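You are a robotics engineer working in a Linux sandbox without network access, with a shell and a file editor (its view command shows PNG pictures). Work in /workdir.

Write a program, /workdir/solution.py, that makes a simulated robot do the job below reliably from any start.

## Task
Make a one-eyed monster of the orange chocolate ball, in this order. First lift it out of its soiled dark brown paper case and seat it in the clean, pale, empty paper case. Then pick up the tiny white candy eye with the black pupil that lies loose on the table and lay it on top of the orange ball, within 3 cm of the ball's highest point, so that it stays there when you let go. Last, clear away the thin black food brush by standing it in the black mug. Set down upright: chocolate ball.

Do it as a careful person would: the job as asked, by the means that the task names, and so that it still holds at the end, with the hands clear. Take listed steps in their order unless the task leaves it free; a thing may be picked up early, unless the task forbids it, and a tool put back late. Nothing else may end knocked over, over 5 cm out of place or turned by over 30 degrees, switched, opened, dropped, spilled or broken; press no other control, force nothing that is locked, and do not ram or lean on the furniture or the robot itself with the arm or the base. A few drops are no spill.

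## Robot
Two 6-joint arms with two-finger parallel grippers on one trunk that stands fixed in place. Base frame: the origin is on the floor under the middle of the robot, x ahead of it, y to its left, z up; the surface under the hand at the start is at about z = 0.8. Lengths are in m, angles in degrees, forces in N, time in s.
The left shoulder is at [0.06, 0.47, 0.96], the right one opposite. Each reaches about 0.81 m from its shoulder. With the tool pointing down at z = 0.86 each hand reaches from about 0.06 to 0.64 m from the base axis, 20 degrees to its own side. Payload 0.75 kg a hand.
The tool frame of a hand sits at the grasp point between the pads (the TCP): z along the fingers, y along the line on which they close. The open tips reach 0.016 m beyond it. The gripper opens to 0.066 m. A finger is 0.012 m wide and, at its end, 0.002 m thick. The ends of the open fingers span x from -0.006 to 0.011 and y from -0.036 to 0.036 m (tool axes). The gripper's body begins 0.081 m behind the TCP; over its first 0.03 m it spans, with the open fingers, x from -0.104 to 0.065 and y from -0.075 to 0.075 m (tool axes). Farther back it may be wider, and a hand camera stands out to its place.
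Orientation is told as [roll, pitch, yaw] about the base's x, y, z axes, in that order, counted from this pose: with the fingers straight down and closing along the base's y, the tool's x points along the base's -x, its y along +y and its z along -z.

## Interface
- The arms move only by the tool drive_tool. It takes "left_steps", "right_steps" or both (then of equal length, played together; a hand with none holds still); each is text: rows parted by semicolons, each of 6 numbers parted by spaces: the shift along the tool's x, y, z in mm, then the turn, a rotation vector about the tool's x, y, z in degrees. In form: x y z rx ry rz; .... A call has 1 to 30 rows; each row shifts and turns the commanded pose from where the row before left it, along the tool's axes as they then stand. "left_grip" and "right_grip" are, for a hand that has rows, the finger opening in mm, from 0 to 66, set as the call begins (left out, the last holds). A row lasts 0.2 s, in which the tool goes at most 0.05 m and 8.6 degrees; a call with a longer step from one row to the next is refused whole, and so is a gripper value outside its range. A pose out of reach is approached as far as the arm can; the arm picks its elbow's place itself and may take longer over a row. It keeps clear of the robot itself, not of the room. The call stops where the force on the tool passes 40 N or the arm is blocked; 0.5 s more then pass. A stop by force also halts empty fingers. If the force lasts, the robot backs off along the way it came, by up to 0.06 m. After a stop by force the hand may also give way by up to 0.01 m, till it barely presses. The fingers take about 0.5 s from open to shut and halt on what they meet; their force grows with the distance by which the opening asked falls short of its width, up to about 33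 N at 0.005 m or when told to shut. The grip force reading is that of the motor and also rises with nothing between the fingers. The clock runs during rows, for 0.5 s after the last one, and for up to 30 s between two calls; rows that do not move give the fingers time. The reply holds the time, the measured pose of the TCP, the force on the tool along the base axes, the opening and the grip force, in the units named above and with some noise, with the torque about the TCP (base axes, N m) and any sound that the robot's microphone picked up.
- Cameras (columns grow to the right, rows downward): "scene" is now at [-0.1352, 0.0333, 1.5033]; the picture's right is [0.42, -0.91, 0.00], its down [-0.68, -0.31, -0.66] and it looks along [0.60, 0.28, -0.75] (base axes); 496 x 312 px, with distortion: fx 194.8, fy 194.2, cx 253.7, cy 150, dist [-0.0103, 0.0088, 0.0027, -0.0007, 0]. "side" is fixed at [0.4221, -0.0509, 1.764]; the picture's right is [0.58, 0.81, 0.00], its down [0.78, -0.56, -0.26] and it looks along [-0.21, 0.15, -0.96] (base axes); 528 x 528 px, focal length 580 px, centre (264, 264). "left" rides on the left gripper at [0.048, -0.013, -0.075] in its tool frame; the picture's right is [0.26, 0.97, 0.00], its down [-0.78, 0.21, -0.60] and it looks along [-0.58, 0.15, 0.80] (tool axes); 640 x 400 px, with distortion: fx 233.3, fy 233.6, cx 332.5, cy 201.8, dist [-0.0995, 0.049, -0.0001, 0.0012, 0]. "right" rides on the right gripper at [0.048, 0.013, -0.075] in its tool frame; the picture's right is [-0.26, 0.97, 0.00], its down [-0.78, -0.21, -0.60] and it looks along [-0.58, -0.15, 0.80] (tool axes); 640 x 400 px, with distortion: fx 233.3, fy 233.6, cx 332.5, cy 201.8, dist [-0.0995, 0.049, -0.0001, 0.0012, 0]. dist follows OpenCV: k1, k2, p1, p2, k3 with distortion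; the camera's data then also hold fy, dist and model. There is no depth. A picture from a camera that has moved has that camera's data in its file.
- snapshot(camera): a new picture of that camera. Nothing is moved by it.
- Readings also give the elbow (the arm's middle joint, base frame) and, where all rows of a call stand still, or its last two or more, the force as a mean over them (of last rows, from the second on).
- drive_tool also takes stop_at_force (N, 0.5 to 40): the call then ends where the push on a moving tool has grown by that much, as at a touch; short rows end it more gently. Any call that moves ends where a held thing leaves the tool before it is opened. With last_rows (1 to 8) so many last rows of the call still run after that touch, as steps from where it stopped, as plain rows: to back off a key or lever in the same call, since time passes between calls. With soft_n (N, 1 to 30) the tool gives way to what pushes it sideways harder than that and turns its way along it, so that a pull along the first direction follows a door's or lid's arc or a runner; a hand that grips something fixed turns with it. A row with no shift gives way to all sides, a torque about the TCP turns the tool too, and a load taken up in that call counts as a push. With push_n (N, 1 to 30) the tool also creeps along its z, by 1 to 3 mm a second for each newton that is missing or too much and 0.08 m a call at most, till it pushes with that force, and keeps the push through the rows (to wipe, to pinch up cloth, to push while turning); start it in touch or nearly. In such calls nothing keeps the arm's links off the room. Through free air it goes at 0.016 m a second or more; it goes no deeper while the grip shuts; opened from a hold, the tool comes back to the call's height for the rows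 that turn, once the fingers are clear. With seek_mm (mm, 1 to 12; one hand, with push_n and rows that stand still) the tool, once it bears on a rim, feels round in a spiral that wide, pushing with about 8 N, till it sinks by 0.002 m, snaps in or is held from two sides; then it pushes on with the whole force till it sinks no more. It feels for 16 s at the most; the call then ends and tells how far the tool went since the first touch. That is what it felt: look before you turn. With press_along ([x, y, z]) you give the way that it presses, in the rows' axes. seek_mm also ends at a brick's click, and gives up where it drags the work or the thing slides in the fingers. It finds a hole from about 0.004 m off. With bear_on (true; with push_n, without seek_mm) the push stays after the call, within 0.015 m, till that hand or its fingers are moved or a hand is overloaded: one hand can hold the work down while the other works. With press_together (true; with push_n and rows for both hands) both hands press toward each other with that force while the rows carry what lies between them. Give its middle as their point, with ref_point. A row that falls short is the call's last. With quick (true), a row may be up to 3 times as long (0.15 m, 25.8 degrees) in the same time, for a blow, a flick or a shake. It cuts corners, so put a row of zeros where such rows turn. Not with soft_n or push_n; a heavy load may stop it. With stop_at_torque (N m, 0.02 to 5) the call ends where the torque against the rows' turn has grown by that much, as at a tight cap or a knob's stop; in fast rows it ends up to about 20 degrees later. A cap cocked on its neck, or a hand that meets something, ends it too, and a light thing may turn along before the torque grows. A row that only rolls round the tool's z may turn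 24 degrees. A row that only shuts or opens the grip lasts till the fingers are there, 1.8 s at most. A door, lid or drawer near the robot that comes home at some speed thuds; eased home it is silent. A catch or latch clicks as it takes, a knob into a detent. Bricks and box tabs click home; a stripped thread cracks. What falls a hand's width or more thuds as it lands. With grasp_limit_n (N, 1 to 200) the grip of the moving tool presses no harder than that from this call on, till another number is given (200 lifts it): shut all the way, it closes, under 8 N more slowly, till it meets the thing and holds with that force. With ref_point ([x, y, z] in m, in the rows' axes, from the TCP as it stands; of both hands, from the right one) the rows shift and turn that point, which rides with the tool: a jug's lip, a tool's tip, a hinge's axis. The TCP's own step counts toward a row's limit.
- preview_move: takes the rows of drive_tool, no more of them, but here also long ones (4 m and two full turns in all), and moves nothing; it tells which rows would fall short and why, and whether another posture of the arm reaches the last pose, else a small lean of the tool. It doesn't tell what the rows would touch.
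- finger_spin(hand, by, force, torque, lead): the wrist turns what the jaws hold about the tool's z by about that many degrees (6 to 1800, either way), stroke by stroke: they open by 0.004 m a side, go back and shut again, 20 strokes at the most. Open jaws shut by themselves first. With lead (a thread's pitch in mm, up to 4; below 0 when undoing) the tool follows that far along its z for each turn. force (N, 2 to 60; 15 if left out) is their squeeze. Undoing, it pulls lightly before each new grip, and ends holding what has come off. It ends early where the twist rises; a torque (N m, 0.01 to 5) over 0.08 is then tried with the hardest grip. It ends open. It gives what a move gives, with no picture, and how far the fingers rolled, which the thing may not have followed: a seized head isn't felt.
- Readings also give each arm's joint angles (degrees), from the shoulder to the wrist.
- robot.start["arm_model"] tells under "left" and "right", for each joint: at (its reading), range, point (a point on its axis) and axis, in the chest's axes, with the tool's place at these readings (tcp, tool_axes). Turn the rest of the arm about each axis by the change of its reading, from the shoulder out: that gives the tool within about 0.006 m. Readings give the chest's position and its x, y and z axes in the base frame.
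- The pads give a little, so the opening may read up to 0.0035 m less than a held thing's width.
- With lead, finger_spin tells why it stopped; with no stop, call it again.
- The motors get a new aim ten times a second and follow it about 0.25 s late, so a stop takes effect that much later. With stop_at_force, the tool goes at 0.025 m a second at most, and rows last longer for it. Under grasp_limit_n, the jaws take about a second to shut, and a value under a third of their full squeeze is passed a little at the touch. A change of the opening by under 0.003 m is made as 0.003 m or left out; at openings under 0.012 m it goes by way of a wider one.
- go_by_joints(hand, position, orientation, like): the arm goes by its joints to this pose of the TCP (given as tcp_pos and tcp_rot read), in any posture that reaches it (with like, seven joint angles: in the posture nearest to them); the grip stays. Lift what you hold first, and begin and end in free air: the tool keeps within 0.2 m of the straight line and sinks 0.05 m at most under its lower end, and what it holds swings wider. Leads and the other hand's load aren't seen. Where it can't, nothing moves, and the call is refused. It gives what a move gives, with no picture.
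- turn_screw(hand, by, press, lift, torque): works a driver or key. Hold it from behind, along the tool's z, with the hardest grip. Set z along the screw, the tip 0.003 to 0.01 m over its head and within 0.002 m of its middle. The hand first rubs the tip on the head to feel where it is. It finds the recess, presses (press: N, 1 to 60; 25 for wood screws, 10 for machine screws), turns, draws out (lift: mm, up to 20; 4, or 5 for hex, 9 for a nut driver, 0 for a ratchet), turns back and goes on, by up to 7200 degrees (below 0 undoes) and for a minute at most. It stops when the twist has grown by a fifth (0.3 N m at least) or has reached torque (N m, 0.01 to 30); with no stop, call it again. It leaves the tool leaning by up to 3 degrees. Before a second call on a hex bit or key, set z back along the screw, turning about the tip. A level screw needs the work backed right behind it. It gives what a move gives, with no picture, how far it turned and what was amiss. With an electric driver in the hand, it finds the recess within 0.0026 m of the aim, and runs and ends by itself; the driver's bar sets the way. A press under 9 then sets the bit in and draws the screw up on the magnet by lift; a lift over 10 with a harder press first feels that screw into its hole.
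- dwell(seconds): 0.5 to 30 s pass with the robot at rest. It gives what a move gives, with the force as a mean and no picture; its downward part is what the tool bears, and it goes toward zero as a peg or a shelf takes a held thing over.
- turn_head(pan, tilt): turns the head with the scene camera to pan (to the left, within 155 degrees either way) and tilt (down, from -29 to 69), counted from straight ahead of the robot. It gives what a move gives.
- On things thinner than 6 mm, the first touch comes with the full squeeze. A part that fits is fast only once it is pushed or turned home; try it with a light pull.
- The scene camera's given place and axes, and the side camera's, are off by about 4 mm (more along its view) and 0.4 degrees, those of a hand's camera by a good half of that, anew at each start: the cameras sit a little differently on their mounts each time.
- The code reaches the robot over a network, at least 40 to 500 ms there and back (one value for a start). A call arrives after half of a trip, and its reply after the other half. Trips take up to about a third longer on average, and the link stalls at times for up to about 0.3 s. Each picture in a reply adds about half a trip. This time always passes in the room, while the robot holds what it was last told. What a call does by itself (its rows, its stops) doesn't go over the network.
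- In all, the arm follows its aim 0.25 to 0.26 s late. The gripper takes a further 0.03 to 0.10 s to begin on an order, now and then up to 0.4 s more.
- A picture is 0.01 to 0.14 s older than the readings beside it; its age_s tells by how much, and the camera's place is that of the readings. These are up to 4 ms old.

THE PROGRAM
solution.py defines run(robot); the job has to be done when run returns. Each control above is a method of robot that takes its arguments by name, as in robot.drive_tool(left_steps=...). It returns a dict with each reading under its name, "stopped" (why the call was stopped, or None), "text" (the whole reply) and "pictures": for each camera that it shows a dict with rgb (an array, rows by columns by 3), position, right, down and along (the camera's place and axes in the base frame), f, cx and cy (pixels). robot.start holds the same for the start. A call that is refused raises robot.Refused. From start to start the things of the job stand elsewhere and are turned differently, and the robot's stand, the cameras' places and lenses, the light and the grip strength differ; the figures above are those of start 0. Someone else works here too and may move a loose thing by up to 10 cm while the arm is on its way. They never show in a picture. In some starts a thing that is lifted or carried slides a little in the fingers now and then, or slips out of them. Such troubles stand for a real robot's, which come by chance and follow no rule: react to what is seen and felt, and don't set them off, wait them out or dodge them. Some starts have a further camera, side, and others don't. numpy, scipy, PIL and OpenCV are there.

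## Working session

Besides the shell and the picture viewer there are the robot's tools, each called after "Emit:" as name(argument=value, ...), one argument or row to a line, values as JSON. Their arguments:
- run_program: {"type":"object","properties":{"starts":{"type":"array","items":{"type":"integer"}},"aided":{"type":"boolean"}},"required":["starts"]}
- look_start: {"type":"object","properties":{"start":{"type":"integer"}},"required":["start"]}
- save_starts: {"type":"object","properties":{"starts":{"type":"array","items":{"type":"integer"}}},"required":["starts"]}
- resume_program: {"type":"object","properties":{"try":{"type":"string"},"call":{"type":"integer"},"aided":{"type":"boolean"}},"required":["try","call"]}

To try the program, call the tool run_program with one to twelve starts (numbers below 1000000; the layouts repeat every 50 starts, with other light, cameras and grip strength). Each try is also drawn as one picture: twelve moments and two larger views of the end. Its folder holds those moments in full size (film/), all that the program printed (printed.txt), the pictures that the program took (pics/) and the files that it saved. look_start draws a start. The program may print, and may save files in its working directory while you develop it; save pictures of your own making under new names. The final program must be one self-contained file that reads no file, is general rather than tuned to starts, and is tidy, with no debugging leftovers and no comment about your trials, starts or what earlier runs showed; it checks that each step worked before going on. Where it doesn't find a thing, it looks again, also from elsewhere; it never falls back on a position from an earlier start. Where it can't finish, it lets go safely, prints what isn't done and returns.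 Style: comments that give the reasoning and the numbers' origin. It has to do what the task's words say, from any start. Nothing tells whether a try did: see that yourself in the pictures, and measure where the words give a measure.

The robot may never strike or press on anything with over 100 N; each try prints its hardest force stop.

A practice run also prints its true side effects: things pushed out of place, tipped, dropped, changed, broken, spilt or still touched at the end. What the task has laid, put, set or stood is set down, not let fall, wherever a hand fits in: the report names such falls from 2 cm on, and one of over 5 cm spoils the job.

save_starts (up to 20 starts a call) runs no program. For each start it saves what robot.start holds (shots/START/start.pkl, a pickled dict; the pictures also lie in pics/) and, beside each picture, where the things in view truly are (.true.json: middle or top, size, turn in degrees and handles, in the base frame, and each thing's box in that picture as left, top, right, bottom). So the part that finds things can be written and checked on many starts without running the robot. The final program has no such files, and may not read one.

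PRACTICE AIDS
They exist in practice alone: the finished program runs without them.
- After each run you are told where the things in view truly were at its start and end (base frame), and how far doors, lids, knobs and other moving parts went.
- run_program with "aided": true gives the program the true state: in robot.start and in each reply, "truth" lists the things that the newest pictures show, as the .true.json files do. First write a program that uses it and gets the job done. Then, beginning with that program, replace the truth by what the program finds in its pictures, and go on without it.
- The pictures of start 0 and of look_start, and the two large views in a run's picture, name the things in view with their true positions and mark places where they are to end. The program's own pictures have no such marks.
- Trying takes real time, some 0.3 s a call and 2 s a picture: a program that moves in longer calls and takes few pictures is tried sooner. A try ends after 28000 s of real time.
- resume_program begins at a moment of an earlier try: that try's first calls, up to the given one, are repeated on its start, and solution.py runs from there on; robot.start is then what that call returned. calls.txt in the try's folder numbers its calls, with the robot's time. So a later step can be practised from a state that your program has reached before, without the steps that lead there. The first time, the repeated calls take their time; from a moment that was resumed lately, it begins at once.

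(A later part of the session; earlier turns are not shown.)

```bash
cd /workdir && cat dev.sh && cat x7.py && cat src/i_job.py
```

```text
#!/bin/bash
# dev.sh [try call [experiment file]]
cd /workdir; ./build.sh src/z_dev.py $3
[ -n "$1" ] && sed -i "s/^RESUME = None/RESUME = ('$1', $2)/" solution.py
python -c "import ast;ast.parse(open('solution.py').read())"


def EXP(job):
    job.room.lost.setdefault('eye', job.room.at['ball'])
    print('fished', job.fish_eye())
    print(job.achieve(job.move_ball, job.ball_is_seated, ("mug", "ball", "clean case")))
    print(job.achieve(job.place_eye, job.eye_is_on_ball, ("mug", "ball")))
# ---------------------------------------------------------------- the job

BRUSH_LEAN = np.radians(22)     # in the mug, where it then has 17 mm of play all round
LEANS = np.radians(range(10, 60, 5))    # at more, the gripper's body would meet the table


def ball_cost(lean, tilt):
    """A small lean leaves the hand more room. From 20 degrees on, the ball would tip over."""
    return 0.6 * lean + (tilt / np.radians(12)) ** 2


def eye_cost(lean, tilt):
    """Beyond a lean of 20 degrees the pads barely reach the eye's rim; it may land a little tilted."""
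    return 0.6 * lean + 3 * max(lean - np.radians(20), 0) + (tilt / np.radians(22)) ** 2


def ball_grasp(ball, tool):
    """The tips reach 6.5 mm past the ball's middle; any deeper, they would meet the case's wall."""
    return ball + tool @ [-0.001, 0, 0.0065]


def flat_grasp(base, tool):
    """The tips' lowest corners are level with a flat thing's base, and short of its middle.

    The pads' edges slope up from there, so what they cover 1 mm above the table has its middle
    2.4 mm ahead of the corners at a lean of 10 degrees, and 0.5 mm at 35.
    """
    edge = np.copysign(1, tool[2, 0]) * tool[:, 0]
    return base + TIP_HALF * edge - (0.0032 - 0.0048 * edge[2]) * unit(at_height(edge, 0))


class Job(Worker):
    """The three steps. Each has a check that goes by a fresh picture."""

    def cornered(self, name):
        """No grasp has room. Unless the mug has gone meanwhile, the next may pass closer by things."""
        self.watch_mug()
        self.room.daring = min(self.room.daring + 0.004, 0.012)
        return Trouble("neither hand can take the %s to its place" % name)

    def plan_transfer(self, name, start, end, grasp, mm, cost, base=-UP):
        """The arm and the two tool axes for taking a thing, whose base faces this way, to end.

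        cost is given the hand's lean at start and the thing's tilt at end.
        """
        room, options = self.room, []
        for arm in self.arms:
            picks = [pick for lean in LEANS for pick in room.grasps(arm, start, lean, grasp, mm, [name])]
            puts = [best(room.grasps(arm, end, lean, grasp, mm, [name])) for lean in LEANS]
            options += [(0.8 * min(first, last) + 0.1 * (first + last)
                         - cost(lean_of(pick), tilt_of(put @ pick.T @ base)), arm, pick, put)
                        for first, pick in picks for last, put in puts if min(first, last) > -5]
        if not options:
            raise self.cornered(name)
        merit, arm, pick, put = best(options)  # DEV
        print("# plan", name, arm.side, np.degrees(lean_of(pick)), merit, round(np.degrees(lean_of(put))), round(np.degrees(tilt_of(put @ pick.T @ base))))  # DEV
        return best(options)[1:]

    def inspect(self, arm, name, tip, tool, mm):
        """Measure a thing from where the hand stands off before it goes to tip."""
        self.hover(arm, stand_off(tip, tool), tool)
        if arm.mm != mm:
            arm.grip(mm)
        place = self.measure(name, arm.look())
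        self.watch_mug()
        return place

    def deliver(self, name, go_to, find):
        """Take the held thing to another, and follow if that has been moved meanwhile.

        go_to brings the hand to the noted place and returns the tool axes for it; find gives
        the place that the hand's camera shows there, or None.
        """
        room, hold = self.room, self.hold
        for _ in range(4):
            before = room.at[name]
            tool = go_to(before)
            self.check_hold()
            place = find(before)
            if place is not None and apart(place, before) < MOVED:
                return place, tool
            if place is None:
                place = self.sight(name, self.head_view())
            if place is None:       # the arm may hide it from the head
                self.hover(hold.arm, hold.tip + 0.045 * UP, hold.tool)
                place = self.sight(name, self.head_view())
            if place is None:
                raise room.lose(name)
            room.note(name, place)
        raise room.lose(name)

    # ------------------------------------------------------------ the ball

    def move_ball(self, aside=False):
        """Take the ball to the clean case, or turn it upright in there, or set it aside from there."""
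        room = self.room
        seat = at_height(room.at["clean case"], BALL_Z)
        arm, pick, put = self.plan_transfer("ball", room.at["ball"], seat, ball_grasp, FULL_OPEN,
                                            ball_cost, room.foot)
        if room.seat != "clean case":
            self.inspect(arm, "clean case", ball_grasp(seat, put), put, FULL_OPEN)
        ball = self.inspect(arm, "ball", ball_grasp(room.at["ball"], pick), pick, FULL_OPEN)
        # 20 mm higher the jaws have 4 mm of play, and the ball's size gives its distance to 1 mm.
        arm.slide(ball_grasp(ball, pick) + 0.02 * UP, pick, within=0.0015)
        ball = self.measure("ball", arm.look())
        tip = ball_grasp(ball, pick)
        arm.slide(tip + 0.018 * UP, pick, within=0.001)
        arm.slide(tip, pick, step=0.004, free=False)
        print("# miss", 1000 * (tip - arm.pose()[0]) @ pick)  # DEV
        if np.linalg.norm(tip - arm.pose()[0]) > 0.005:
            raise Trouble("the fingers haven't got round the ball")
        seat = at_height(room.at["clean case"], BALL_Z)
        held, foot = (ball - arm.pose()[0]) @ pick * [1, 0, 1], room.foot @ pick
        skin = BALL_R * np.vstack([UP, -UP, circle(8), 0.7 * (circle(8) - UP), 0.7 * (circle(8) + UP)]) @ pick
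        self.pick_up(arm, "ball", BALL_SQUEEZE, (0.058, 0.0655), held + skin)
        room.seat = None
        if aside:
            return self.put_back(aside)

        def look_at_hand():
            """Note where the ball is between the fingers, for it may slide; the picture without it."""
            view, (tip, tool) = arm.look(), arm.pose()
            shown = self.ball_in_hand(view)
            if shown is not None:
                held[:], arm.load = shown, shown + skin
            view.hide(tip + tool @ held, BALL_R)
            return view

        def go_to(case):
            # The ball is carried low, 14 mm above the rims, so that a slip is a short fall.
            _, tool = best(room.grasps(arm, at_height(case, BALL_Z), lean_of(put), ball_grasp, FULL_OPEN))
            self.hover(arm, at_height(case, BALL_Z + 0.042) - tool @ held, tool)
            return tool

        def find(case):
            rhythm, place = find_pleats(look_at_hand(), case)
            print("# pleats", rhythm, 1000 * (place - case))  # DEV
            if rhythm < 0.24:       # a rim that the ball half hides has 0.3 or more, wood up to 0.2
                return None
            # Half a rim is good to 3 mm; within that, the earlier look at all of it counts.
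            return case if apart(place, case) < 0.003 else place

        seen = True
        if not room.upright:
            seen, foot = self.see_foot(seat + 0.09 * UP, held, foot)
            _, put = best((merit - ball_cost(0, tilt_of(tool @ foot)) - 99 * (merit < -5), tool)
                          for lean in LEANS
                          for merit, tool in room.grasps(arm, seat, lean, ball_grasp, FULL_OPEN))
            print("# foot", foot, np.degrees(lean_of(put)), np.degrees(tilt_of(put @ foot)))  # DEV
        case, put = self.deliver("clean case", go_to, find)
        room.note("clean case", case)
        seat = at_height(case, BALL_Z)
        arm.slide(seat + 0.016 * UP - put @ held, put, step=0.008, within=0.003)
        look_at_hand()
        # Seated, it would take the fingertips 4 mm into the case, where they can wedge in the
        # pleats. So they stop that short, and 2 mm more for what the arm's height may be off.
        if arm.lower(seat + 0.006 * UP - put @ held, put, past=0):
            arm.lower(arm.pose()[0] + 0.004 * UP, put, past=0)
        self.let_go(seat)
        # Within 15 degrees it drops onto its foot; else it may roll on, but keeps the direction.
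        tilt = tilt_of(put @ foot)
        room.upright = seen and tilt < np.radians(15)
        room.foot = rot(max(tilt, FOOT_TILT) * heading(np.arctan2(*(put @ foot)[1::-1]) - np.pi / 2)) @ -UP
        if tilt < np.radians(15):
            room.foot = -UP

    def see_foot(self, place, held, guess):
        """Show the held ball to the other hand: whether its foot was seen, and its way in tool axes."""
        room, arm = self.room, self.hold.arm
        other = self.arms[arm is self.arms[0]]

        def poses(hand, offset):
            """The ways in which a hand can have place at an offset from its tips."""
            points = np.vstack([hand_points(hand.opening), hand.load])
            tools = [attitude(hand.bearing(place) + np.radians(turn), np.radians(lean))
                     for turn in range(-75, 76, 15) for lean in range(20, 111, 10)]
            return [(place - tool @ offset, tool) for tool in tools
                    if room.merit(hand, [(place - tool @ offset, tool)], points) > 0.2]

        # Each pair of poses in which the hands face each other shows one side of the ball.
        pairs = [(-(seeing[1] @ SIGHT) @ shown[1], shown, seeing) for shown, seeing in
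                 itertools.product(poses(arm, held), poses(other, 0.2 * SIGHT + other.lens_place))
                 if shown[1][:, 2] @ seeing[1][:, 2] < 0.2]
        ways = tilts(np.pi, 0.25)[..., 2]
        chance = np.exp(3 * ways @ guess) * np.sinc(np.arccos(ways[:, 2]) / np.pi)    # evens out the grid
        for _ in range(4 if pairs else 0):
            _, side, shown, seeing = best((chance @ (ways @ pair[0] > 0.72), *pair) for pair in pairs)
            self.hover(arm, *shown)
            self.check_hold()
            self.travel(other, other.joints(*seeing))
            view = other.look()
            way, share = fit_ball(view, place - view.place)
            clearness, foot = find_foot(view, view.place + way)
            print("# see foot", np.degrees([np.arccos(side @ guess), lean_of(shown[1]), lean_of(seeing[1])]), share, clearness, np.degrees(tilt_of(foot)))  # DEV
            if share > 0.3 and clearness > 0.25:    # shadows and highlights reach 0.2
                return True, foot @ arm.pose()[1]
            chance *= np.where(ways @ side > 0.72, 0.1, 1)
        return False, unit(chance @ ways)

    def find_seat(self):
        """See which case the ball is in, if any, after it has been set down or has fallen."""
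        room = self.room
        for view in self.views_of(room.at["ball"], 0.18):
            ball = self.measure("ball", view)
            view.hide(ball, BALL_R)
            rhythm, case = find_pleats(view, ball)
            print("# seated", rhythm, 1000 * (case - ball), ball[2])  # DEV
            # The case leaves the ball 4 mm of play. Lace, too, stays under this much rhythm.
            if rhythm > 0.32 and apart(case, ball) < 0.008:
                room.seat = min(CASES, key=lambda name: apart(room.at[name], ball))
                return room.note("ball", ball)
        room.seat, ball = "table", room.at["ball"]
        # On the table it needs 70 mm from a case's axis, so a case that was nearer has been moved.
        if apart(room.at["soiled case"], ball) < 0.07:
            room.at["soiled case"] = at_height(ball + 0.07 * unit(room.at["soiled case"] - ball), CASE_Z)
        if apart(room.at["clean case"], ball) < 0.065:
            raise room.lose("clean case")

    def seat(self):
        if self.room.seat is None:
            self.find_seat()
        return self.room.seat

    def ball_is_seated(self):
        return self.seat() == "clean case" and self.room.upright

    # ------------------------------------------------------------ the eye

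    def search_eye(self):
        """Find the eye wherever it has rolled to, and however it lies."""
        room, blots = self.room, []
        hint = at_height(room.lost["eye"], TABLE)
        cases = sorted(CASES, key=lambda case: apart(room.at[case], hint))
        for view in itertools.chain(self.scan(hint), *(self.look_under(case, hint) for case in cases)):
            for score, place in self.find("eye", view)[:1]:
                print("# search eye", [score, 1000 * place])  # DEV
                # A faint sight may be a speck, unless it shows in the same place from elsewhere.
                if score > 0.3 or any(self.find("eye", other, around(place, 0.007))
                                      for other in self.views_of(place, 0.18)):
                    return room.note("eye", place)
            blots += [(score, place, view) for score, place in find_blots(view, around(hint, 0.16))
                      if all(apart(place, knot) > 0.008 for knot in room.knots)
                      and view.threads(place, 0.012) < 0.03 and place[0] > room.front
                      and not room.covers(place, view, ("mug", "ball") + CASES)]
            print("# blots", [(score, 1000 * place[:2]) for score, place, v in blots if v is view])  # DEV
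            if len(agreed(blots)) >= 3:
                self.topple_eye(np.mean([place for _, place, _ in agreed(blots)], 0))
                blots = []
        raise Missing("the eye is nowhere to be seen")

    def nudge(self, stroke, mm, without, shun=np.zeros(3)):
        """Draw the fingertips slowly along the table; False if no hand has room for it.

        stroke gives, for a hand's tool axes, the places that they pass. The jaws are set across shun.
        """
        room, options = self.room, []
        for arm, turn in itertools.product(self.arms, range(-60, 61, 15)):
            tool = attitude(arm.bearing(stroke(np.eye(3))[0]) + np.radians(turn), np.radians(10))
            poses = [(at_height(place, z), tool) for place in stroke(tool) for z in (place[2], SAFE_Z)]
            merit = room.merit(arm, poses, hand_points(mm / 1000), without)
            options.append((merit - 3 * abs(tool[:, 1] @ shun), arm, tool))
        merit, arm, tool = best(options)
        if merit < -5:
            return False
        places = stroke(tool)
        self.hover(arm, at_height(places[0], SAFE_Z), tool)
        arm.grip(mm, 8)
        arm.slide(places[0] + 0.012 * UP, tool, within=0.002)
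        arm.slide(places[0], tool, step=0.004, within=0.0015)
        for place in [*places[1:], places[-1] + 0.005 * unit(places[-2] - places[-1]) + 0.01 * UP]:
            arm.slide(place, tool, step=0.004, free=False)
< truncated lines 285-323 >
...unit(at_height(hint - case, 0)), 0.18)

    def take_eye(self, arm, pick):
        """Grip the eye by its rim; returns where the middle of its base then is, in tool axes."""
        room, eye = self.room, at_height(self.room.at["eye"], TABLE)
        eye = at_height(self.inspect(arm, "eye", flat_grasp(eye, pick), pick, AJAR), TABLE)
        arm.slide(flat_grasp(eye, pick) + 0.012 * UP, pick, within=0.0015)
        from_above = arm.look()
        eye = at_height(self.measure("eye", from_above), TABLE)
        for _ in range(6):
            tip = flat_grasp(eye, pick)
            arm.slide(tip + 0.008 * UP, pick, within=0.0015)
            if not arm.lower(tip, pick):
                raise Trouble("the fingers don't meet the table")
            # The touch tells the table's height as this arm reads it, and so the eye's distance.
            floor = eye[2] + arm.pose()[0][2] - tip[2]
            # Down here the fingers' shadows may blot it out; then the look from above has to do.
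            sights = [sight for view in (arm.look(), from_above)
                      for sight in find_eyes(view, around(eye, MOVED), floor + EYE_H, wary=False)[:1]]
            if not sights:
                raise room.lose("eye")
            eye = at_height((sights[0] if sights[0][0] > 0.25 else best(sights))[1], floor)
            miss = (flat_grasp(eye, pick) - arm.pose()[0]) @ pick
            print("# eye miss", 1000 * miss, 1000 * floor, [s[0] for s in sights])  # DEV
            # The more the pads lean, the less they cover; across, the jaws centre the eye by themselves.
            if abs(miss[0]) < 0.0025 * np.cos(lean_of(pick)) ** 2 and abs(miss[1]) < 0.0045:
                break
            arm.rise(0.008)
        else:
            raise Trouble("the fingers don't come down on either side of the eye")
        held = (eye - arm.pose()[0]) @ arm.pose()[1] * [1, 0, 1]
        # The pads give 1.4 mm. A narrower hold is up on the eye's dome, and would soon slip off it.
        self.pick_up(arm, "eye", EYE_SQUEEZE, (0.0086 - 0.002 * room.whim, 0.012), held[None])
        return held

    def place_eye(self):
        room = self.room
        if "eye" in room.lost:
            self.search_eye()
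        eye = at_height(room.at["eye"], TABLE)
        for name in CASES:      # 60 mm from a case's axis the open fingers have room from most sides
            spare = apart(room.at[name], eye) - 2 * room.daring
            if spare < 0.05:
                self.shift_case(name, eye, min(0.062 - spare, 0.025))
        top = room.at["ball"] + BALL_R * UP
        arm, pick, put = self.plan_transfer("eye", eye, top, flat_grasp, AJAR, eye_cost)
        # Seen from where the eye will be let go, the ball's place shares the arm's errors there.
        ball = self.inspect(arm, "ball", top, put, AJAR)
        arm.slide(ball + (BALL_R + 0.015) * UP, put)
        self.measure("ball", arm.look())
        held = self.take_eye(arm, pick)

        def release_point(ball, tool):
            # Fingers that touch the ball would rock it as they open, and an eye that falls by 4 mm
            # may tumble off. So they stop between the two; heights are known to about 1 mm.
            return ball + (BALL_R + 0.0018) * UP - tool @ held

        def go_to(ball):
            _, tool = best(room.grasps(arm, ball + BALL_R * UP, lean_of(put), flat_grasp, AJAR))
            self.carry_low(arm, release_point(ball, tool) + 0.003 * UP, tool)
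            return tool

        ball, put = self.deliver("ball", go_to, lambda _: self.sight("ball", arm.look()))
        room.note("ball", ball)
        tip = release_point(ball, put)
        for attempt in range(4):
            # At long reach a joint may stick for 6 mm, so here the picture tells more than a touch.
            arm.lower(tip, put, past=0, touch=0.007)
            here = arm.pose()[0]
            print("# over ball", 1000 * (here - tip), False)  # DEV
            if apart(here, tip) < 0.002 + 0.0007 * attempt and here[2] > tip[2] - 0.001:
                break
        self.check_hold()
        self.let_go(ball + (BALL_R + EYE_H) * UP)

    def carry_low(self, arm, tip, tool):
        """Carry the eye along the table, round what is in the way, and up only next to the ball.

        Only the last 4 mm of the fingers hold it. Should it slip out, it drops flat from down
        there, whereas from higher up it would tumble and roll away.
        """
        room, (here, now) = self.room, arm.pose()
        points, turn = np.vstack([hand_points(arm.opening), arm.load]), rotvec(tool @ now.T)
        start = at_height(here, max(self.hold.tip[2], TABLE + 0.002) + 0.012)   # 5 mm over the brush
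        # The way up, 65 mm beside the ball's top and over it: shares of those 65 mm, and heights.
        climb = ((1, -0.025), (0.95, 0.007), (0.5, 0.013), (0, 0.009), (0, 0.002))
        routes = []
        for aside, bow in itertools.product(0.065 * circle(12), (0, 0.04, -0.04, 0.08, -0.08)):
            way = at_height(tip + aside, start[2]) - start
            parts = np.linspace(0, 1, int(np.hypot(np.linalg.norm(way), 2.2 * bow) / 0.02) + 2)
            across = bow * unit(np.cross(UP, way))
            routes.append([(start + part * way + np.sin(np.pi * part) * across, rot(turn * part) @ now)
                           for part in parts]
                          + [(tip + share * aside + z * UP, tool) for share, z in climb])
        for route in sorted(routes, key=len):
            if all(place[0] >= min(room.front + 0.03, start[0])
                   and room.clearance(place, axes, points) > 0.002 for place, axes in route[:-1]):
                path = [arm.joints(*pose) for pose in route]
                if all(q is not None for q in path):
                    print("# low route", len(path))  # DEV
                    return arm.follow(path)
        self.hover(arm, tip + 0.012 * UP, tool)

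    def eye_is_on_ball(self):
        """Look at the ball's top if the eye was put there, or slipped out near it."""
        room = self.room
        last, reach = (room.lost["eye"], 0.07) if "eye" in room.lost else (room.at["eye"], 0.026)
        if apart(last, room.at["ball"]) > reach:
            return False
        for view in itertools.islice(self.views_of(room.at["ball"], 0.2), 3):
            clearness, place = eye_on_ball(view, self.measure("ball", view))
            print("# eye on ball", clearness, 1000 * (place - room.at["ball"]))  # DEV
            if clearness > 0.13:
                room.note("eye", place)
                return True
        if "eye" in room.at:
            room.lose("eye")
        return False

    def fish_eye(self):
        """An eye that fell near the ball and shows nowhere may be under it; False if that is ruled out."""
        room, needs = self.room, ("mug", "ball", "clean case")
        if room.fished or apart(room.lost.get("eye", UP), room.at.get("ball", -np.ones(3))) > 0.12:
            return False
        room.fished = True
        if self.achieve(lambda: self.move_ball(aside=True), lambda: self.seat() != "clean case", needs):
            self.achieve(self.clear_case, self.case_is_clear, needs, attempts=8)
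        return True

    def case_is_clear(self):
        for view in self.views_of(at_height(self.room.at["clean case"], TABLE), 0.18):
            case = self.measure("clean case", view)
            for score, place in find_eyes(view, around(case, 0.03), TABLE + 0.005, wary=False)[:1]:
                print("# in case", score, 1000 * (place - case))  # DEV
                if score > 0.3:     # the pleats reach 0.2
                    self.room.note("eye", place)
                    return False
        return True

    def clear_case(self):
        """Take the eye out of the clean case, or first rake it to where the fingers have room."""
        room = self.room
        eye, case = at_height(room.at["eye"], TABLE), at_height(room.at["clean case"], TABLE)
        if apart(eye, case) < 0.008:
            arm, pick, _ = self.plan_transfer("eye", eye, eye, flat_grasp, AJAR, eye_cost)
            self.take_eye(arm, pick)
            return self.put_back(aside=True)
        # Down the wall, which slopes out at 30 degrees from a floor of 21 mm radius, and along that floor.
        out, low = unit(eye - case), 0.0035 - 0.005 * room.whim
        stroke = [case + r * out + z * UP for r, z in ((0.024, low + 0.008), (0.018, low), (0.007, low))]
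        room.lose("eye")
        self.nudge(lambda _: stroke, 0, ["clean case"], np.cross(UP, out))

    # ------------------------------------------------------------ the brush

    def plan_standing(self, arm, ends, mug):
        """(merit, tip, tool) at which a brush, given by its ends in the hand, stands in the mug."""
        way = unit(ends[1] - ends[0])
        pitch = np.arctan2(way[0], way[2])
        points, options = hand_points(AJAR / 1000), []
        for turn in range(-180, 180, 15):
            # Leaning from the hand, the brush tips out of the jaws and onto the rim by itself.
            tool = attitude(arm.bearing(mug) + np.radians(turn), pitch - np.sign(pitch) * BRUSH_LEAN)
            down = tool @ way
            foot = at_height(mug + down * (MUG_Z - MUG_FLOOR) / 2 / -down[2], MUG_FLOOR)
            tip = foot - tool @ ends[1]
            poses = [(tip, tool), (tip + 0.115 * UP, tool), (stand_off(tip, tool), tool)]
            options.append((self.room.merit(arm, poses, points, ["brush"]) - abs(turn) / 500, tip, tool))
        return best(options)

    def stow_brush(self):
        room, options = self.room, []
        for view in itertools.islice(self.views_of(room.at["mug"], 0.25), 1):
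            self.measure("mug", view)
        mug = room.at["mug"]

        def grasp(ends, tool, along=BRUSH_GRIP):
            return flat_grasp(at_height(ends[0] + along * unit(ends[1] - ends[0]), TABLE), tool)

        # The hand may face along the brush or against it. The bristles belong on top (order 1).
        for arm, order, facing, lean in itertools.product(self.arms, (1, -1), (1, -1), range(0, 50, 10)):
            ends = room.at["brush"][::order]
            way = facing * (ends[1] - ends[0])
            pick = attitude(np.arctan2(way[1], way[0]), np.radians(facing * lean))
            tip = grasp(ends, pick)
            poses = approach(tip, pick) + [(stand_off(grasp(ends, pick, 0.015), pick), pick)]
            merit = room.merit(arm, poses, hand_points(AJAR / 1000), ["brush"])
            if merit > -5:
                merit = min(merit, self.plan_standing(arm, (ends - tip) @ pick, room.at["mug"])[0])
                options.append((merit + 0.3 * order + 0.05 * facing - abs(lean - 20) / 200, arm, order, pick))
        if not options or best(options)[0] < -5:
            raise self.cornered("brush")
        _, arm, order, pick = best(options)
        print("# plan brush", arm.side, _, order, 0, np.degrees(lean_of(pick)))  # DEV

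        # The look is aimed nearer to the end than the grasp, so that no finger hides that end.
        ends = self.inspect(arm, "brush", grasp(room.at["brush"][::order], pick, 0.015), pick, AJAR)[::order]
        arm.slide(grasp(ends, pick) + 0.012 * UP, pick, within=0.002)
        way = unit(ends[1] - ends[0])
        shift = brush_nearby(arm.look(), ends[0] + BRUSH_GRIP * way, way)
        if shift is None:
            raise room.lose("brush")
        ends = ends + shift
        if not arm.lower(grasp(ends, pick), pick):
            raise Trouble("the fingers don't meet the table")
        ends = (ends - grasp(ends, pick)) @ pick
        self.pick_up(arm, "brush", BRUSH_SQUEEZE, (0.002, 0.008), np.linspace(*ends, 12))
        merit, tip, put = self.plan_standing(arm, ends, mug)
        print("# plan standing", merit)  # DEV
        if merit < -5:
            raise Trouble("this hand can't stand the brush in the mug")
        self.hover(arm, tip + 0.115 * UP, put)
        self.check_hold()
        self.watch_mug()
        arm.slide(tip + 0.015 * UP, put)
        self.check_hold()
        arm.lower(tip, put)
        self.watch_mug()
        self.let_go(mug + 0.04 * UP, "standing brush")

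    def brush_is_in_mug(self):
        room = self.room
        if "standing brush" not in room.at:
            return False
        for view in self.views_of(room.at["mug"], 0.22):
            dark = standing_brush(view, self.measure("mug", view))
            print("# brush in mug", dark)  # DEV
            if dark > 0.31:     # the brush is 0.4 to 0.7 darker, the edge of a shadow up to a quarter
                return True
        del room.at["standing brush"]
        room.lost["brush"] = room.at["mug"]
        raise Trouble("the brush doesn't show in the mug")

    # ------------------------------------------------------------ all of it

    def achieve(self, step, check, needs=(), attempts=16):
        """Try a step until its check passes; needs names the things whose places it goes by."""
        self.room.daring = 0.0
        for attempt in range(attempts + 1):
            self.room.whim = min(0.12 * max(attempt - 1, 0), 0.4)
            try:
                if self.troubled:
                    self.recover()
                    self.troubled = False
                for name in needs:
                    if name in self.room.lost:
                        self.search(name)
                if check():
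                    return True
                if attempt < attempts:
                    step()
            # The last three come from a picture in which a fit finds nothing to go by.
            except (Trouble, self.robot.Refused, ValueError, LookupError, cv2.error) as trouble:
                print("Trouble:", trouble)
                self.troubled = True
            except Missing as missing:
                print("Giving up:", missing)
                break
        return False


def run(robot):
    job = Job(robot)
    ball, eye, brush = ("seating the ball in the clean case", "laying the eye on the ball",
                        "standing the brush in the mug")
    steps = {ball: (job.move_ball, job.ball_is_seated, ("mug", "ball", "clean case")),
             eye: (job.place_eye, job.eye_is_on_ball, ("mug", "ball")),
             brush: (job.stow_brush, job.brush_is_in_mug, ("mug", "brush"))}
    undone = list(steps)
    if job.achieve(job.survey, lambda: job.surveyed, attempts=3):
        while undone:
            if job.achieve(*steps[undone[0]]):
                del undone[0]
            elif undone[0] == eye and job.fish_eye():
                undone.insert(0, ball)
            else:
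                break
    # The eye lies loose on a ball that may rock, so it gets one more look when all else is over.
    if not undone and not job.achieve(*steps[eye]):
        undone = [eye]
    if not job.achieve(job.recover, job.hands_are_clear, attempts=3):
        undone.append("getting the hands clear")
    print("Not done: " + "; ".join(undone) if undone else "All done.")
    robot.snapshot(camera="scene")  # DEV
```

```bash
cd /workdir && cat src/h_work.py && ls runs | tail -8
```

```text
# ---------------------------------------------------------------- moving, looking and holding

# Fingertip poses of the left hand (x, y, z, yaw, lean in degrees) from which its camera covers
# its half of the zone; the right hand's are mirrored. They differ enough to tell the joints'
# errors apart, and keep 65 mm above the mug, since the arm isn't calibrated yet.
SURVEY = [(0.30, 0.35, 1.00, 0, -12), (0.28, 0.15, 0.99, -20, -15), (0.35, 0.15, 1.00, 5, -6),
          (0.41, 0.21, 0.98, -20, 0), (0.42, 0.13, 0.97, -50, 25), (0.36, 0.27, 0.96, 10, 25),
          (0.46, 0.35, 0.97, -65, 5)]
PARK = (0.30, 0.45, 1.05, 0, 0)
MIRROR_Y = 0.05     # the middle of the things

# In tool axes, from a hand's camera through the band of its picture that the fingers leave free.
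SIGHT = unit(np.array([-0.12, 0, 0.99]))

FINDERS = {"mug": find_mugs, "ball": find_balls, "clean case": find_cases, "eye": find_eyes,
           "brush": find_brushes}

# What a hand holds, and the pose and the openings (held, in m, and open, in mm) of its grasp.
Hold = collections.namedtuple("Hold", "arm name place tip tool width mm")


def agreed(sights):
    """Of (score, place, view), the group on one spot with the highest sum, the clearest last.

    What merely looks like a thing from one side isn't seen there from the others.
    """
    groups = [[sight for sight in sights if apart(middle_of(sight[1]), middle_of(place)) < MOVED]
              for _, place, _ in sights]
    group = max(groups, key=lambda group: sum(sight[0] for sight in group), default=[])
    return sorted(group, key=lambda sight: sight[0])


def posture(arm, x, y, z, yaw, lean):
    return arm.joints(np.array([x, MIRROR_Y + arm.sign * (y - MIRROR_Y), z]),
                      attitude(np.radians(arm.sign * yaw), np.radians(lean)))


def parked(arm):
    return np.abs(posture(arm, *PARK) - arm.q).max() < np.radians(5)


class Worker:
    """Both arms and the head, with what they know of the room."""

    def __init__(self, robot):
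        self.robot, self.room, self.hold = robot, Room(), None
        self.surveyed = self.troubled = False
        self.arms = [Arm(robot, "right"), Arm(robot, "left")]
        self.head_shift = np.zeros(3)       # the head camera's true place less its stated one

    # ------------------------------------------------------------ getting about

    def travel(self, arm, goal):
        """Go by the joints, 35 mm a row, with the arm raised at the shoulder no more than needed."""
        points = np.vstack([hand_points(arm.opening), arm.load])

        def gap(q):
            return self.room.clearance(*arm.pose(q), points)

        if gap(goal) < -0.005 - self.room.daring:
            raise Trouble("there is no room for the %s hand" % arm.side)
        # Off the table, and out of a case or the mug, the only way is up. The ball goes up by 40 mm,
        # so that it still clears the rims if it slides down in the fingers.
        lift, with_ball = [arm.q], self.hold is not None and self.hold[:2] == (arm, "ball")
        for floor in (TABLE + (0.064 if with_ball else 0.018), TABLE + 0.06, SAFE_Z):
            while len(lift) < 16 and (gap(lift[-1]) < 0 or arm.pose(lift[-1])[0][2] < floor):
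                lift.append(arm.upward(0.01 * len(lift))[-1])
            start = lift[-1]
            between, pace = np.linspace(start, goal, 7), 0.035
            # A ball that slips out rolls on as the hand went, so it is carried straight and slowly.
            if with_ball:
                pace = 0.016
                with contextlib.suppress(Trouble):
                    between = [start] + arm.line(*arm.pose(goal), 0.02, start)
            enough = min(0.02, gap(start), gap(goal)) - 0.002
            # A load is kept low, so that a slip is a short fall; else the way leads over anything.
            lowest = min(arm.pose(start)[0][2], arm.pose(goal)[0][2]) if self.hold else SAFE_Z
            for height in np.arange(lowest, 1.2, 0.012):
                marks = np.array([start] + [arm.raised(q, height) for q in between] + [goal])
                gone = np.r_[0, np.cumsum(np.abs(np.diff(marks, axis=0) * LEVERS).max(1))]
                stops = np.linspace(0, gone[-1], int(gone[-1] / pace) + 2)[1:]
                path = np.column_stack([np.interp(stops, gone, joint) for joint in marks.T])
                if all(arm.leeway(q) > -np.radians(3.5) and gap(q) >= enough for q in path):
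                    return arm.follow(lift[1:] + list(path))
        raise Trouble("the %s arm finds no free way" % arm.side)

    def park(self, arm):
        if not parked(arm):
            self.travel(arm, posture(arm, *PARK))

    def hands_are_clear(self):
        return not self.hold and all(map(parked, self.arms))

    def hover(self, arm, tip, tool):
        """Bring one hand to a pose in free air, with the other out of its way."""
        self.park(self.arms[arm is self.arms[0]])
        goal = arm.joints(tip, tool)
        if goal is None:
            raise Trouble("the %s arm doesn't reach" % arm.side)
        self.travel(arm, goal)

    # ------------------------------------------------------------ looking

    def survey(self):
        """Calibrate on a round of pictures of the table, and find the things in them."""
        room, views = self.room, []
        for arm in self.arms:
            arm.jump(posture(arm, *PARK))
        for arm in self.arms:
            own = []
            for pose in SURVEY:
                self.travel(arm, posture(arm, *pose))
                own.append(arm.look())
            self.park(arm)
            calibrate_mount(arm, own)
            views += own
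        calibrate_joints(self.arms, views)
        self.robot.turn_head(pan=5, tilt=52)
        head = self.head_view()
        room.front, room.seat = table_front(head), "soiled case"
        for name in FINDERS:
            room.lost[name] = np.array([0.36, MIRROR_Y, TABLE])
            sights = [(*sight, view) for view in views for sight in self.find(name, view)]
            for _, place, view in agreed(sights):
                self.note(name, place, view)
            print("# found", name, 1000 * room.at.get(name, UP).ravel())  # DEV
        room.knots = [place for view in views for _, place in find_blots(view)]
        shifts = [room.at[name] - place for name in ("ball", "clean case", "mug") if name in room.at
                  for _, place in self.find(name, head, around(room.at[name], 0.03))[:1]]
        self.head_shift = np.median(shifts, 0) * [1, 1, 0] if shifts else np.zeros(3)
        self.surveyed = True
        print("# head", 1000 * np.array(shifts).ravel(), room.front)  # DEV

    def find(self, name, view, zone=ZONE):
        """A finder's sights, less those beyond the table's edge and those on other things."""
        others = {"mug": (), "clean case": ("mug", "soiled case"),
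                  "eye": ("mug", "ball") + CASES}.get(name, ("mug",))
        return [(score, place) for score, place in FINDERS[name](view, zone)
                if middle_of(place)[0] > self.room.front - 0.012
                and not self.room.covers(middle_of(place), view, others)]

    def note(self, name, place, view):
        self.room.note(name, place)
        if name == "mug":
            self.room.handle &= handle_places(place, view)

    def head_view(self):
        view = View(self.robot.snapshot(camera="scene")["pictures"]["scene"])
        view.place += self.head_shift
        for arm in self.arms:
            arm.mask_links(view)
        return view

    def sight(self, name, view):
        """Where a view shows a thing that may have been moved by 10 cm, or None."""
        before = self.room.at[name]
        places = [place for _, place in self.find(name, view, around(middle_of(before), 0.14))]
        if name in ("ball", "eye", "clean case") and not places:
            places = [place for _, place in FINDERS[name](view, around(before, MOVED), wary=False)]
        if name == "brush" and not places and any(      # with neither end in sight it can't be traced
                brush_nearby(view, first + BRUSH_GRIP * unit(last - first), unit(last - first)) is not None
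                for first, last in (before, before[::-1])):
            places = [before]
        print("# sight", name, [1000 * (place - before).ravel() for place in places])  # DEV
        # A part of the brush doesn't always tell which end is which.
        either_way = places + [place[::-1] for place in places if name == "brush"]
        return ([place for place in either_way if apart(place, before) < MOVED] + places + [None])[0]

    def measure(self, name, view):
        """Note where a view shows a thing that should be in it. If it has moved, plans are void."""
        before, place = self.room.at[name], self.sight(name, view)
        if place is None:
            raise self.room.lose(name)
        self.note(name, place, view)
        if apart(place, before) > MOVED:
            raise Trouble("the %s has moved" % name)
        return place

    def watch_mug(self):
        """The mug is tall enough to be in a hand's way, so the head checks on it where it can."""
        view, mug = self.head_view(), self.room.at["mug"]
        place, contrast = self.sight("mug", view), mug_contrast(view, mug)
        print("# mug contrast", contrast)  # DEV
        # In place its foot has a contrast of 0.7 or more, 40 mm off one of 0.5 or less.
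        if contrast < 0.55 or (place is not None and 2 * MOVED < apart(place, mug) and not contrast > 0.7):
            self.room.note("mug", mug if place is None else place)
            raise self.room.lose("mug")

    def view_of(self, spot, distance=0.25, yaw=None):
        """A picture with a spot in the band that the fingers leave free, 7 degrees off their line.

        It is taken from about that yaw, else from the side of a shoulder; None if no hand can.
        """
        options = []
        for arm, lean, turn in itertools.product([self.hold.arm] if self.hold else self.arms,
                                                 (10, 25, 40), (0, -30, 30)):
            facing = arm.bearing(spot) if yaw is None else np.radians(yaw)
            tool = attitude(facing + np.radians(turn), np.radians(lean))
            tip = spot - tool @ (distance * SIGHT + arm.lens_place)
            merit = self.room.merit(arm, [(tip, tool)], np.vstack([hand_points(0.066), arm.load]))
            options.append((merit - lean / 100 - abs(turn) / 500 - apart(tip, arm.pose()[0]) / 3,
                            arm, tip, tool))
        merit, arm, tip, tool = best(options)
        if merit < -5:
            return None
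        self.hover(arm, tip, tool)
        return arm.look()

    def views_of(self, spot, distance):
        """Pictures of a spot from several sides, each taken only when it is asked for."""
        return filter(None, (self.view_of(spot, distance, yaw) for yaw in (None, 0, 110, -110)))

    def scan(self, hint):
        """Pictures of a place, and then outward from it over all of the zone."""
        yield from self.views_of(hint, 0.22)
        # The free band covers 0.12 by 0.3 m of the table; each place comes into several pictures.
        spots = level_grid(np.add(ZONE, [0.04, 0, 0.06, 0]), hint[2], 0.08)[:, ::2].reshape(-1, 3)
        yield from filter(None, map(self.view_of, sorted(spots, key=lambda spot: apart(spot, hint))))

    def search(self, name):
        for view in self.scan(at_height(self.room.lost[name], MUG_Z if name == "mug" else TABLE)):
            for _, place in self.find(name, view):
                print("# search", name, _, 1000 * place.ravel())  # DEV
                return self.note(name, place, view)
        raise Missing("the %s is nowhere to be seen" % name)

    # ------------------------------------------------------------ holding

    def pick_up(self, arm, name, newtons, widths, load):
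        """Shut the open jaws on a thing; load is its outline, from the tips in tool axes."""
        mm = arm.mm
        arm.grip(0, newtons)
        if arm.opening > widths[1]:     # their friction on the table may have stalled them
            arm.grip(0, newtons + 12)
        print("# grip", name, arm.opening, arm.squeeze)  # DEV
        if not widths[0] < arm.opening < widths[1]:
            arm.grip(mm)
            arm.rise(0.045)
            raise self.room.lose(name)
        self.hold = Hold(arm, name, self.room.at.pop(name), *arm.pose(), arm.opening, mm)
        arm.load = load

    def still_held(self):
        return self.hold.arm.opening > 0.6 * self.hold.width

    def check_hold(self):
        if not self.still_held():
            raise Trouble("the %s has slipped out" % self.hold.name)

    def ball_in_hand(self, view):
        """Where a hand's picture shows the ball between the fingers, in tool axes; else None."""
        tip, tool = view.arm.pose()
        way, share = fit_ball(view, tip - 0.005 * tool[:, 2] - view.place)
        held = (view.place + way - tip) @ tool
        print("# in hand", 1000 * held, view.opening, share)  # DEV
        return held if share > 0.3 and np.linalg.norm(held) < 0.02 else None

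    def let_go(self, place, name=None):
        """Open the jaws, note where (and as what) the thing should now be, and draw the hand back."""
        hold, arm = self.hold, self.hold.arm
        for _ in range(3):
            tip = arm.pose()[0]
            arm.grip(hold.mm)
            if arm.opening > hold.mm / 1000 - 0.0018:
                self.hold, arm.load = None, np.empty((0, 3))
                if place is not None:
                    self.room.note(name or hold.name, place)
                arm.rise(0.045)
                if hold.name != "ball" or self.ball_in_hand(arm.look()) is None:
                    return
                arm.slide(tip, step=0.006, free=False)      # its case is wedged on the fingers
            # Higher up there is more room. The gripper may also have left out a change of under
            # 3 mm; a firmer grip makes the change larger.
            self.hold = hold
            arm.grip(0, BALL_SQUEEZE + 8)
            arm.rise(0.004)
        raise Trouble("the fingers don't come free")

    def put_back(self, aside=False):
        """Set the held thing down where it was taken, or next to there if need be or if told so."""
        hold, arm, options = self.hold, self.hold.arm, []
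        points = np.vstack([hand_points(hold.mm / 1000), arm.load])
        points = points[(hold.tip + points @ hold.tool.T)[:, 2] > TABLE + 0.008]
        own = [name for name in self.room.on_spot(hold.place) if name in CASES]
        for shift in [*0.09 * circle(12)] + ([] if aside else [np.zeros(3), *0.05 * circle(8)]):
            poses = [(hold.tip + shift + z * UP, hold.tool) for z in (0, 0.045)]
            merit = self.room.merit(arm, poses, points, () if shift.any() else own)
            if not shift.any() or np.min(hold.place[..., 0]) + shift[0] > self.room.front + 0.02:
                options.append((merit - 40 * np.linalg.norm(shift), shift))
        _, shift = best(options)
        tip = hold.tip + shift
        if apart(arm.pose()[0], tip) > 0.005:
            # Up first: the load may be down in a case that is no longer counted on.
            arm.rise(max(tip[2] + 0.045 - arm.pose()[0][2], 0))
            self.hover(arm, tip + 0.045 * UP, hold.tool)
        self.check_hold()
        arm.lower(tip + 0.004 * UP, hold.tool, 0.016)    # it may have slid down in the fingers
        if hold.name == "ball":     # at full depth the fingers would jam in a case as they open
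            arm.lower(arm.pose()[0] + 0.004 * UP, hold.tool, past=0)
        self.let_go(hold.place + shift)

    def recover(self):
        """After trouble: put back what is held, and get both hands clear."""
        if self.hold:
            arm = self.hold.arm
            arm.send([arm.aim] * 3)     # time for the jaws to shut if they are empty
            if self.still_held():
                self.put_back()
            else:
                name, tip = self.hold.name, arm.pose()[0]
                # The hand has gone on by some 50 mm since the thing fell.
                back = self.hold.tip - tip
                self.room.lost[name] = tip + back * 0.05 / max(np.linalg.norm(back), 0.05)
                if name == "ball":
                    self.room.foot, self.room.upright = -UP, False
                self.let_go(None)
        for arm in self.arms:
            if arm.pose()[0][2] < TABLE + 0.04:
                arm.rise(0.045)
            self.park(arm)
            arm.jump(posture(arm, *PARK))


043_start138
043_start139
043_start150
043_start179
043_start181
044_start31
045_start31
046_start31
```

Emit:
resume_program(
  try="042_start31",
  call=100,
  aided=true,
)

```text
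start 31: the program ran to its end; ended at 775 s after 302 calls; force stops 0; side effects: none; picture: runs/047_start31/film.png
truly, at the start (base frame, m): chocolate bomb middle [0.43, -0.14, 0.833], turned -90.0 degrees; paper case middle [0.408, 0.101, 0.814], turned 28.0 degrees; candy eye middle [0.461, -0.073, 0.802], turned 107.0 degrees; food brush middle [0.315, 0.003, 0.803], turned 177.0 degrees; mug middle [0.392, 0.231, 0.847], turned -177.0 degrees; soiled paper case middle [0.43, -0.14, 0.814], turned -90.0 degrees
truly, at the end (base frame, m): chocolate bomb middle [0.365, 0.099, 0.833], turned -64.0 degrees; paper case middle [0.367, 0.098, 0.814], turned 25.0 degrees; candy eye middle [0.363, 0.102, 0.867], turned 97.0 degrees; food brush middle [0.315, 0.003, 0.803], turned 177.0 degrees; mug middle [0.392, 0.231, 0.847], turned -177.0 degrees; soiled paper case middle [0.43, -0.14, 0.814], turned -90.0 degrees; left eye of the bomb middle [0.656, 0.011, 0.867], turned -79.0 degrees; skeleton hand ornament middle [0.648, 0.168, 0.821], turned -90.0 degrees; right eye of the bomb middle [0.663, -0.005, 0.867], turned -116.0 degrees; chocolate bomb with eyes middle [0.662, 0.005, 0.834], turned -90.0 degrees; paper case of the bomb with eyes middle [0.662, 0.002, 0.815], turned -70.0 degrees; round piping nozzle middle [0.522, -0.444, 0.814], turned -4.0 degrees; left table drawer middle [0.471, 0.32, 0.683], slid to 0.0 (shut 0.0, open 0.36); round-tip piping bag middle [0.519, -0.538, 0.82]; small bowl middle [0.717, -0.056, 0.82], turned -90.0 degrees; grass piping nozzle middle [0.601, -0.444, 0.814], turned -177.0 degrees
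truly, parts that move: left table drawer slides from 0 (shut) to 360 (open) mm: 0 at the start, 0 to 0 on the way, 0 at the end; remote off button slides from 0 (shut) to 2 (open) mm: -0 at the start, -0 to -0 on the way, -0 at the end; remote on button slides from 0 (shut) to 2 (open) mm: -0 at the start, -0 to -0 on the way, -0 at the end; right table drawer slides from 0 (shut) to 360 (open) mm: 0 at the start, 0 to 0 on the way, 0 at the end
 88 Trouble: the right arm was stopped: stopped in row 16 (right hand): the held thing left the tool; the commanded pose is now the measured one
249 fished True
275 True
286 Trouble: the eye isn't where it was
309 Trouble: the eye isn't where it was
331 Trouble: the eye isn't where it was
360 Trouble: the eye isn't where it was
402 True
```

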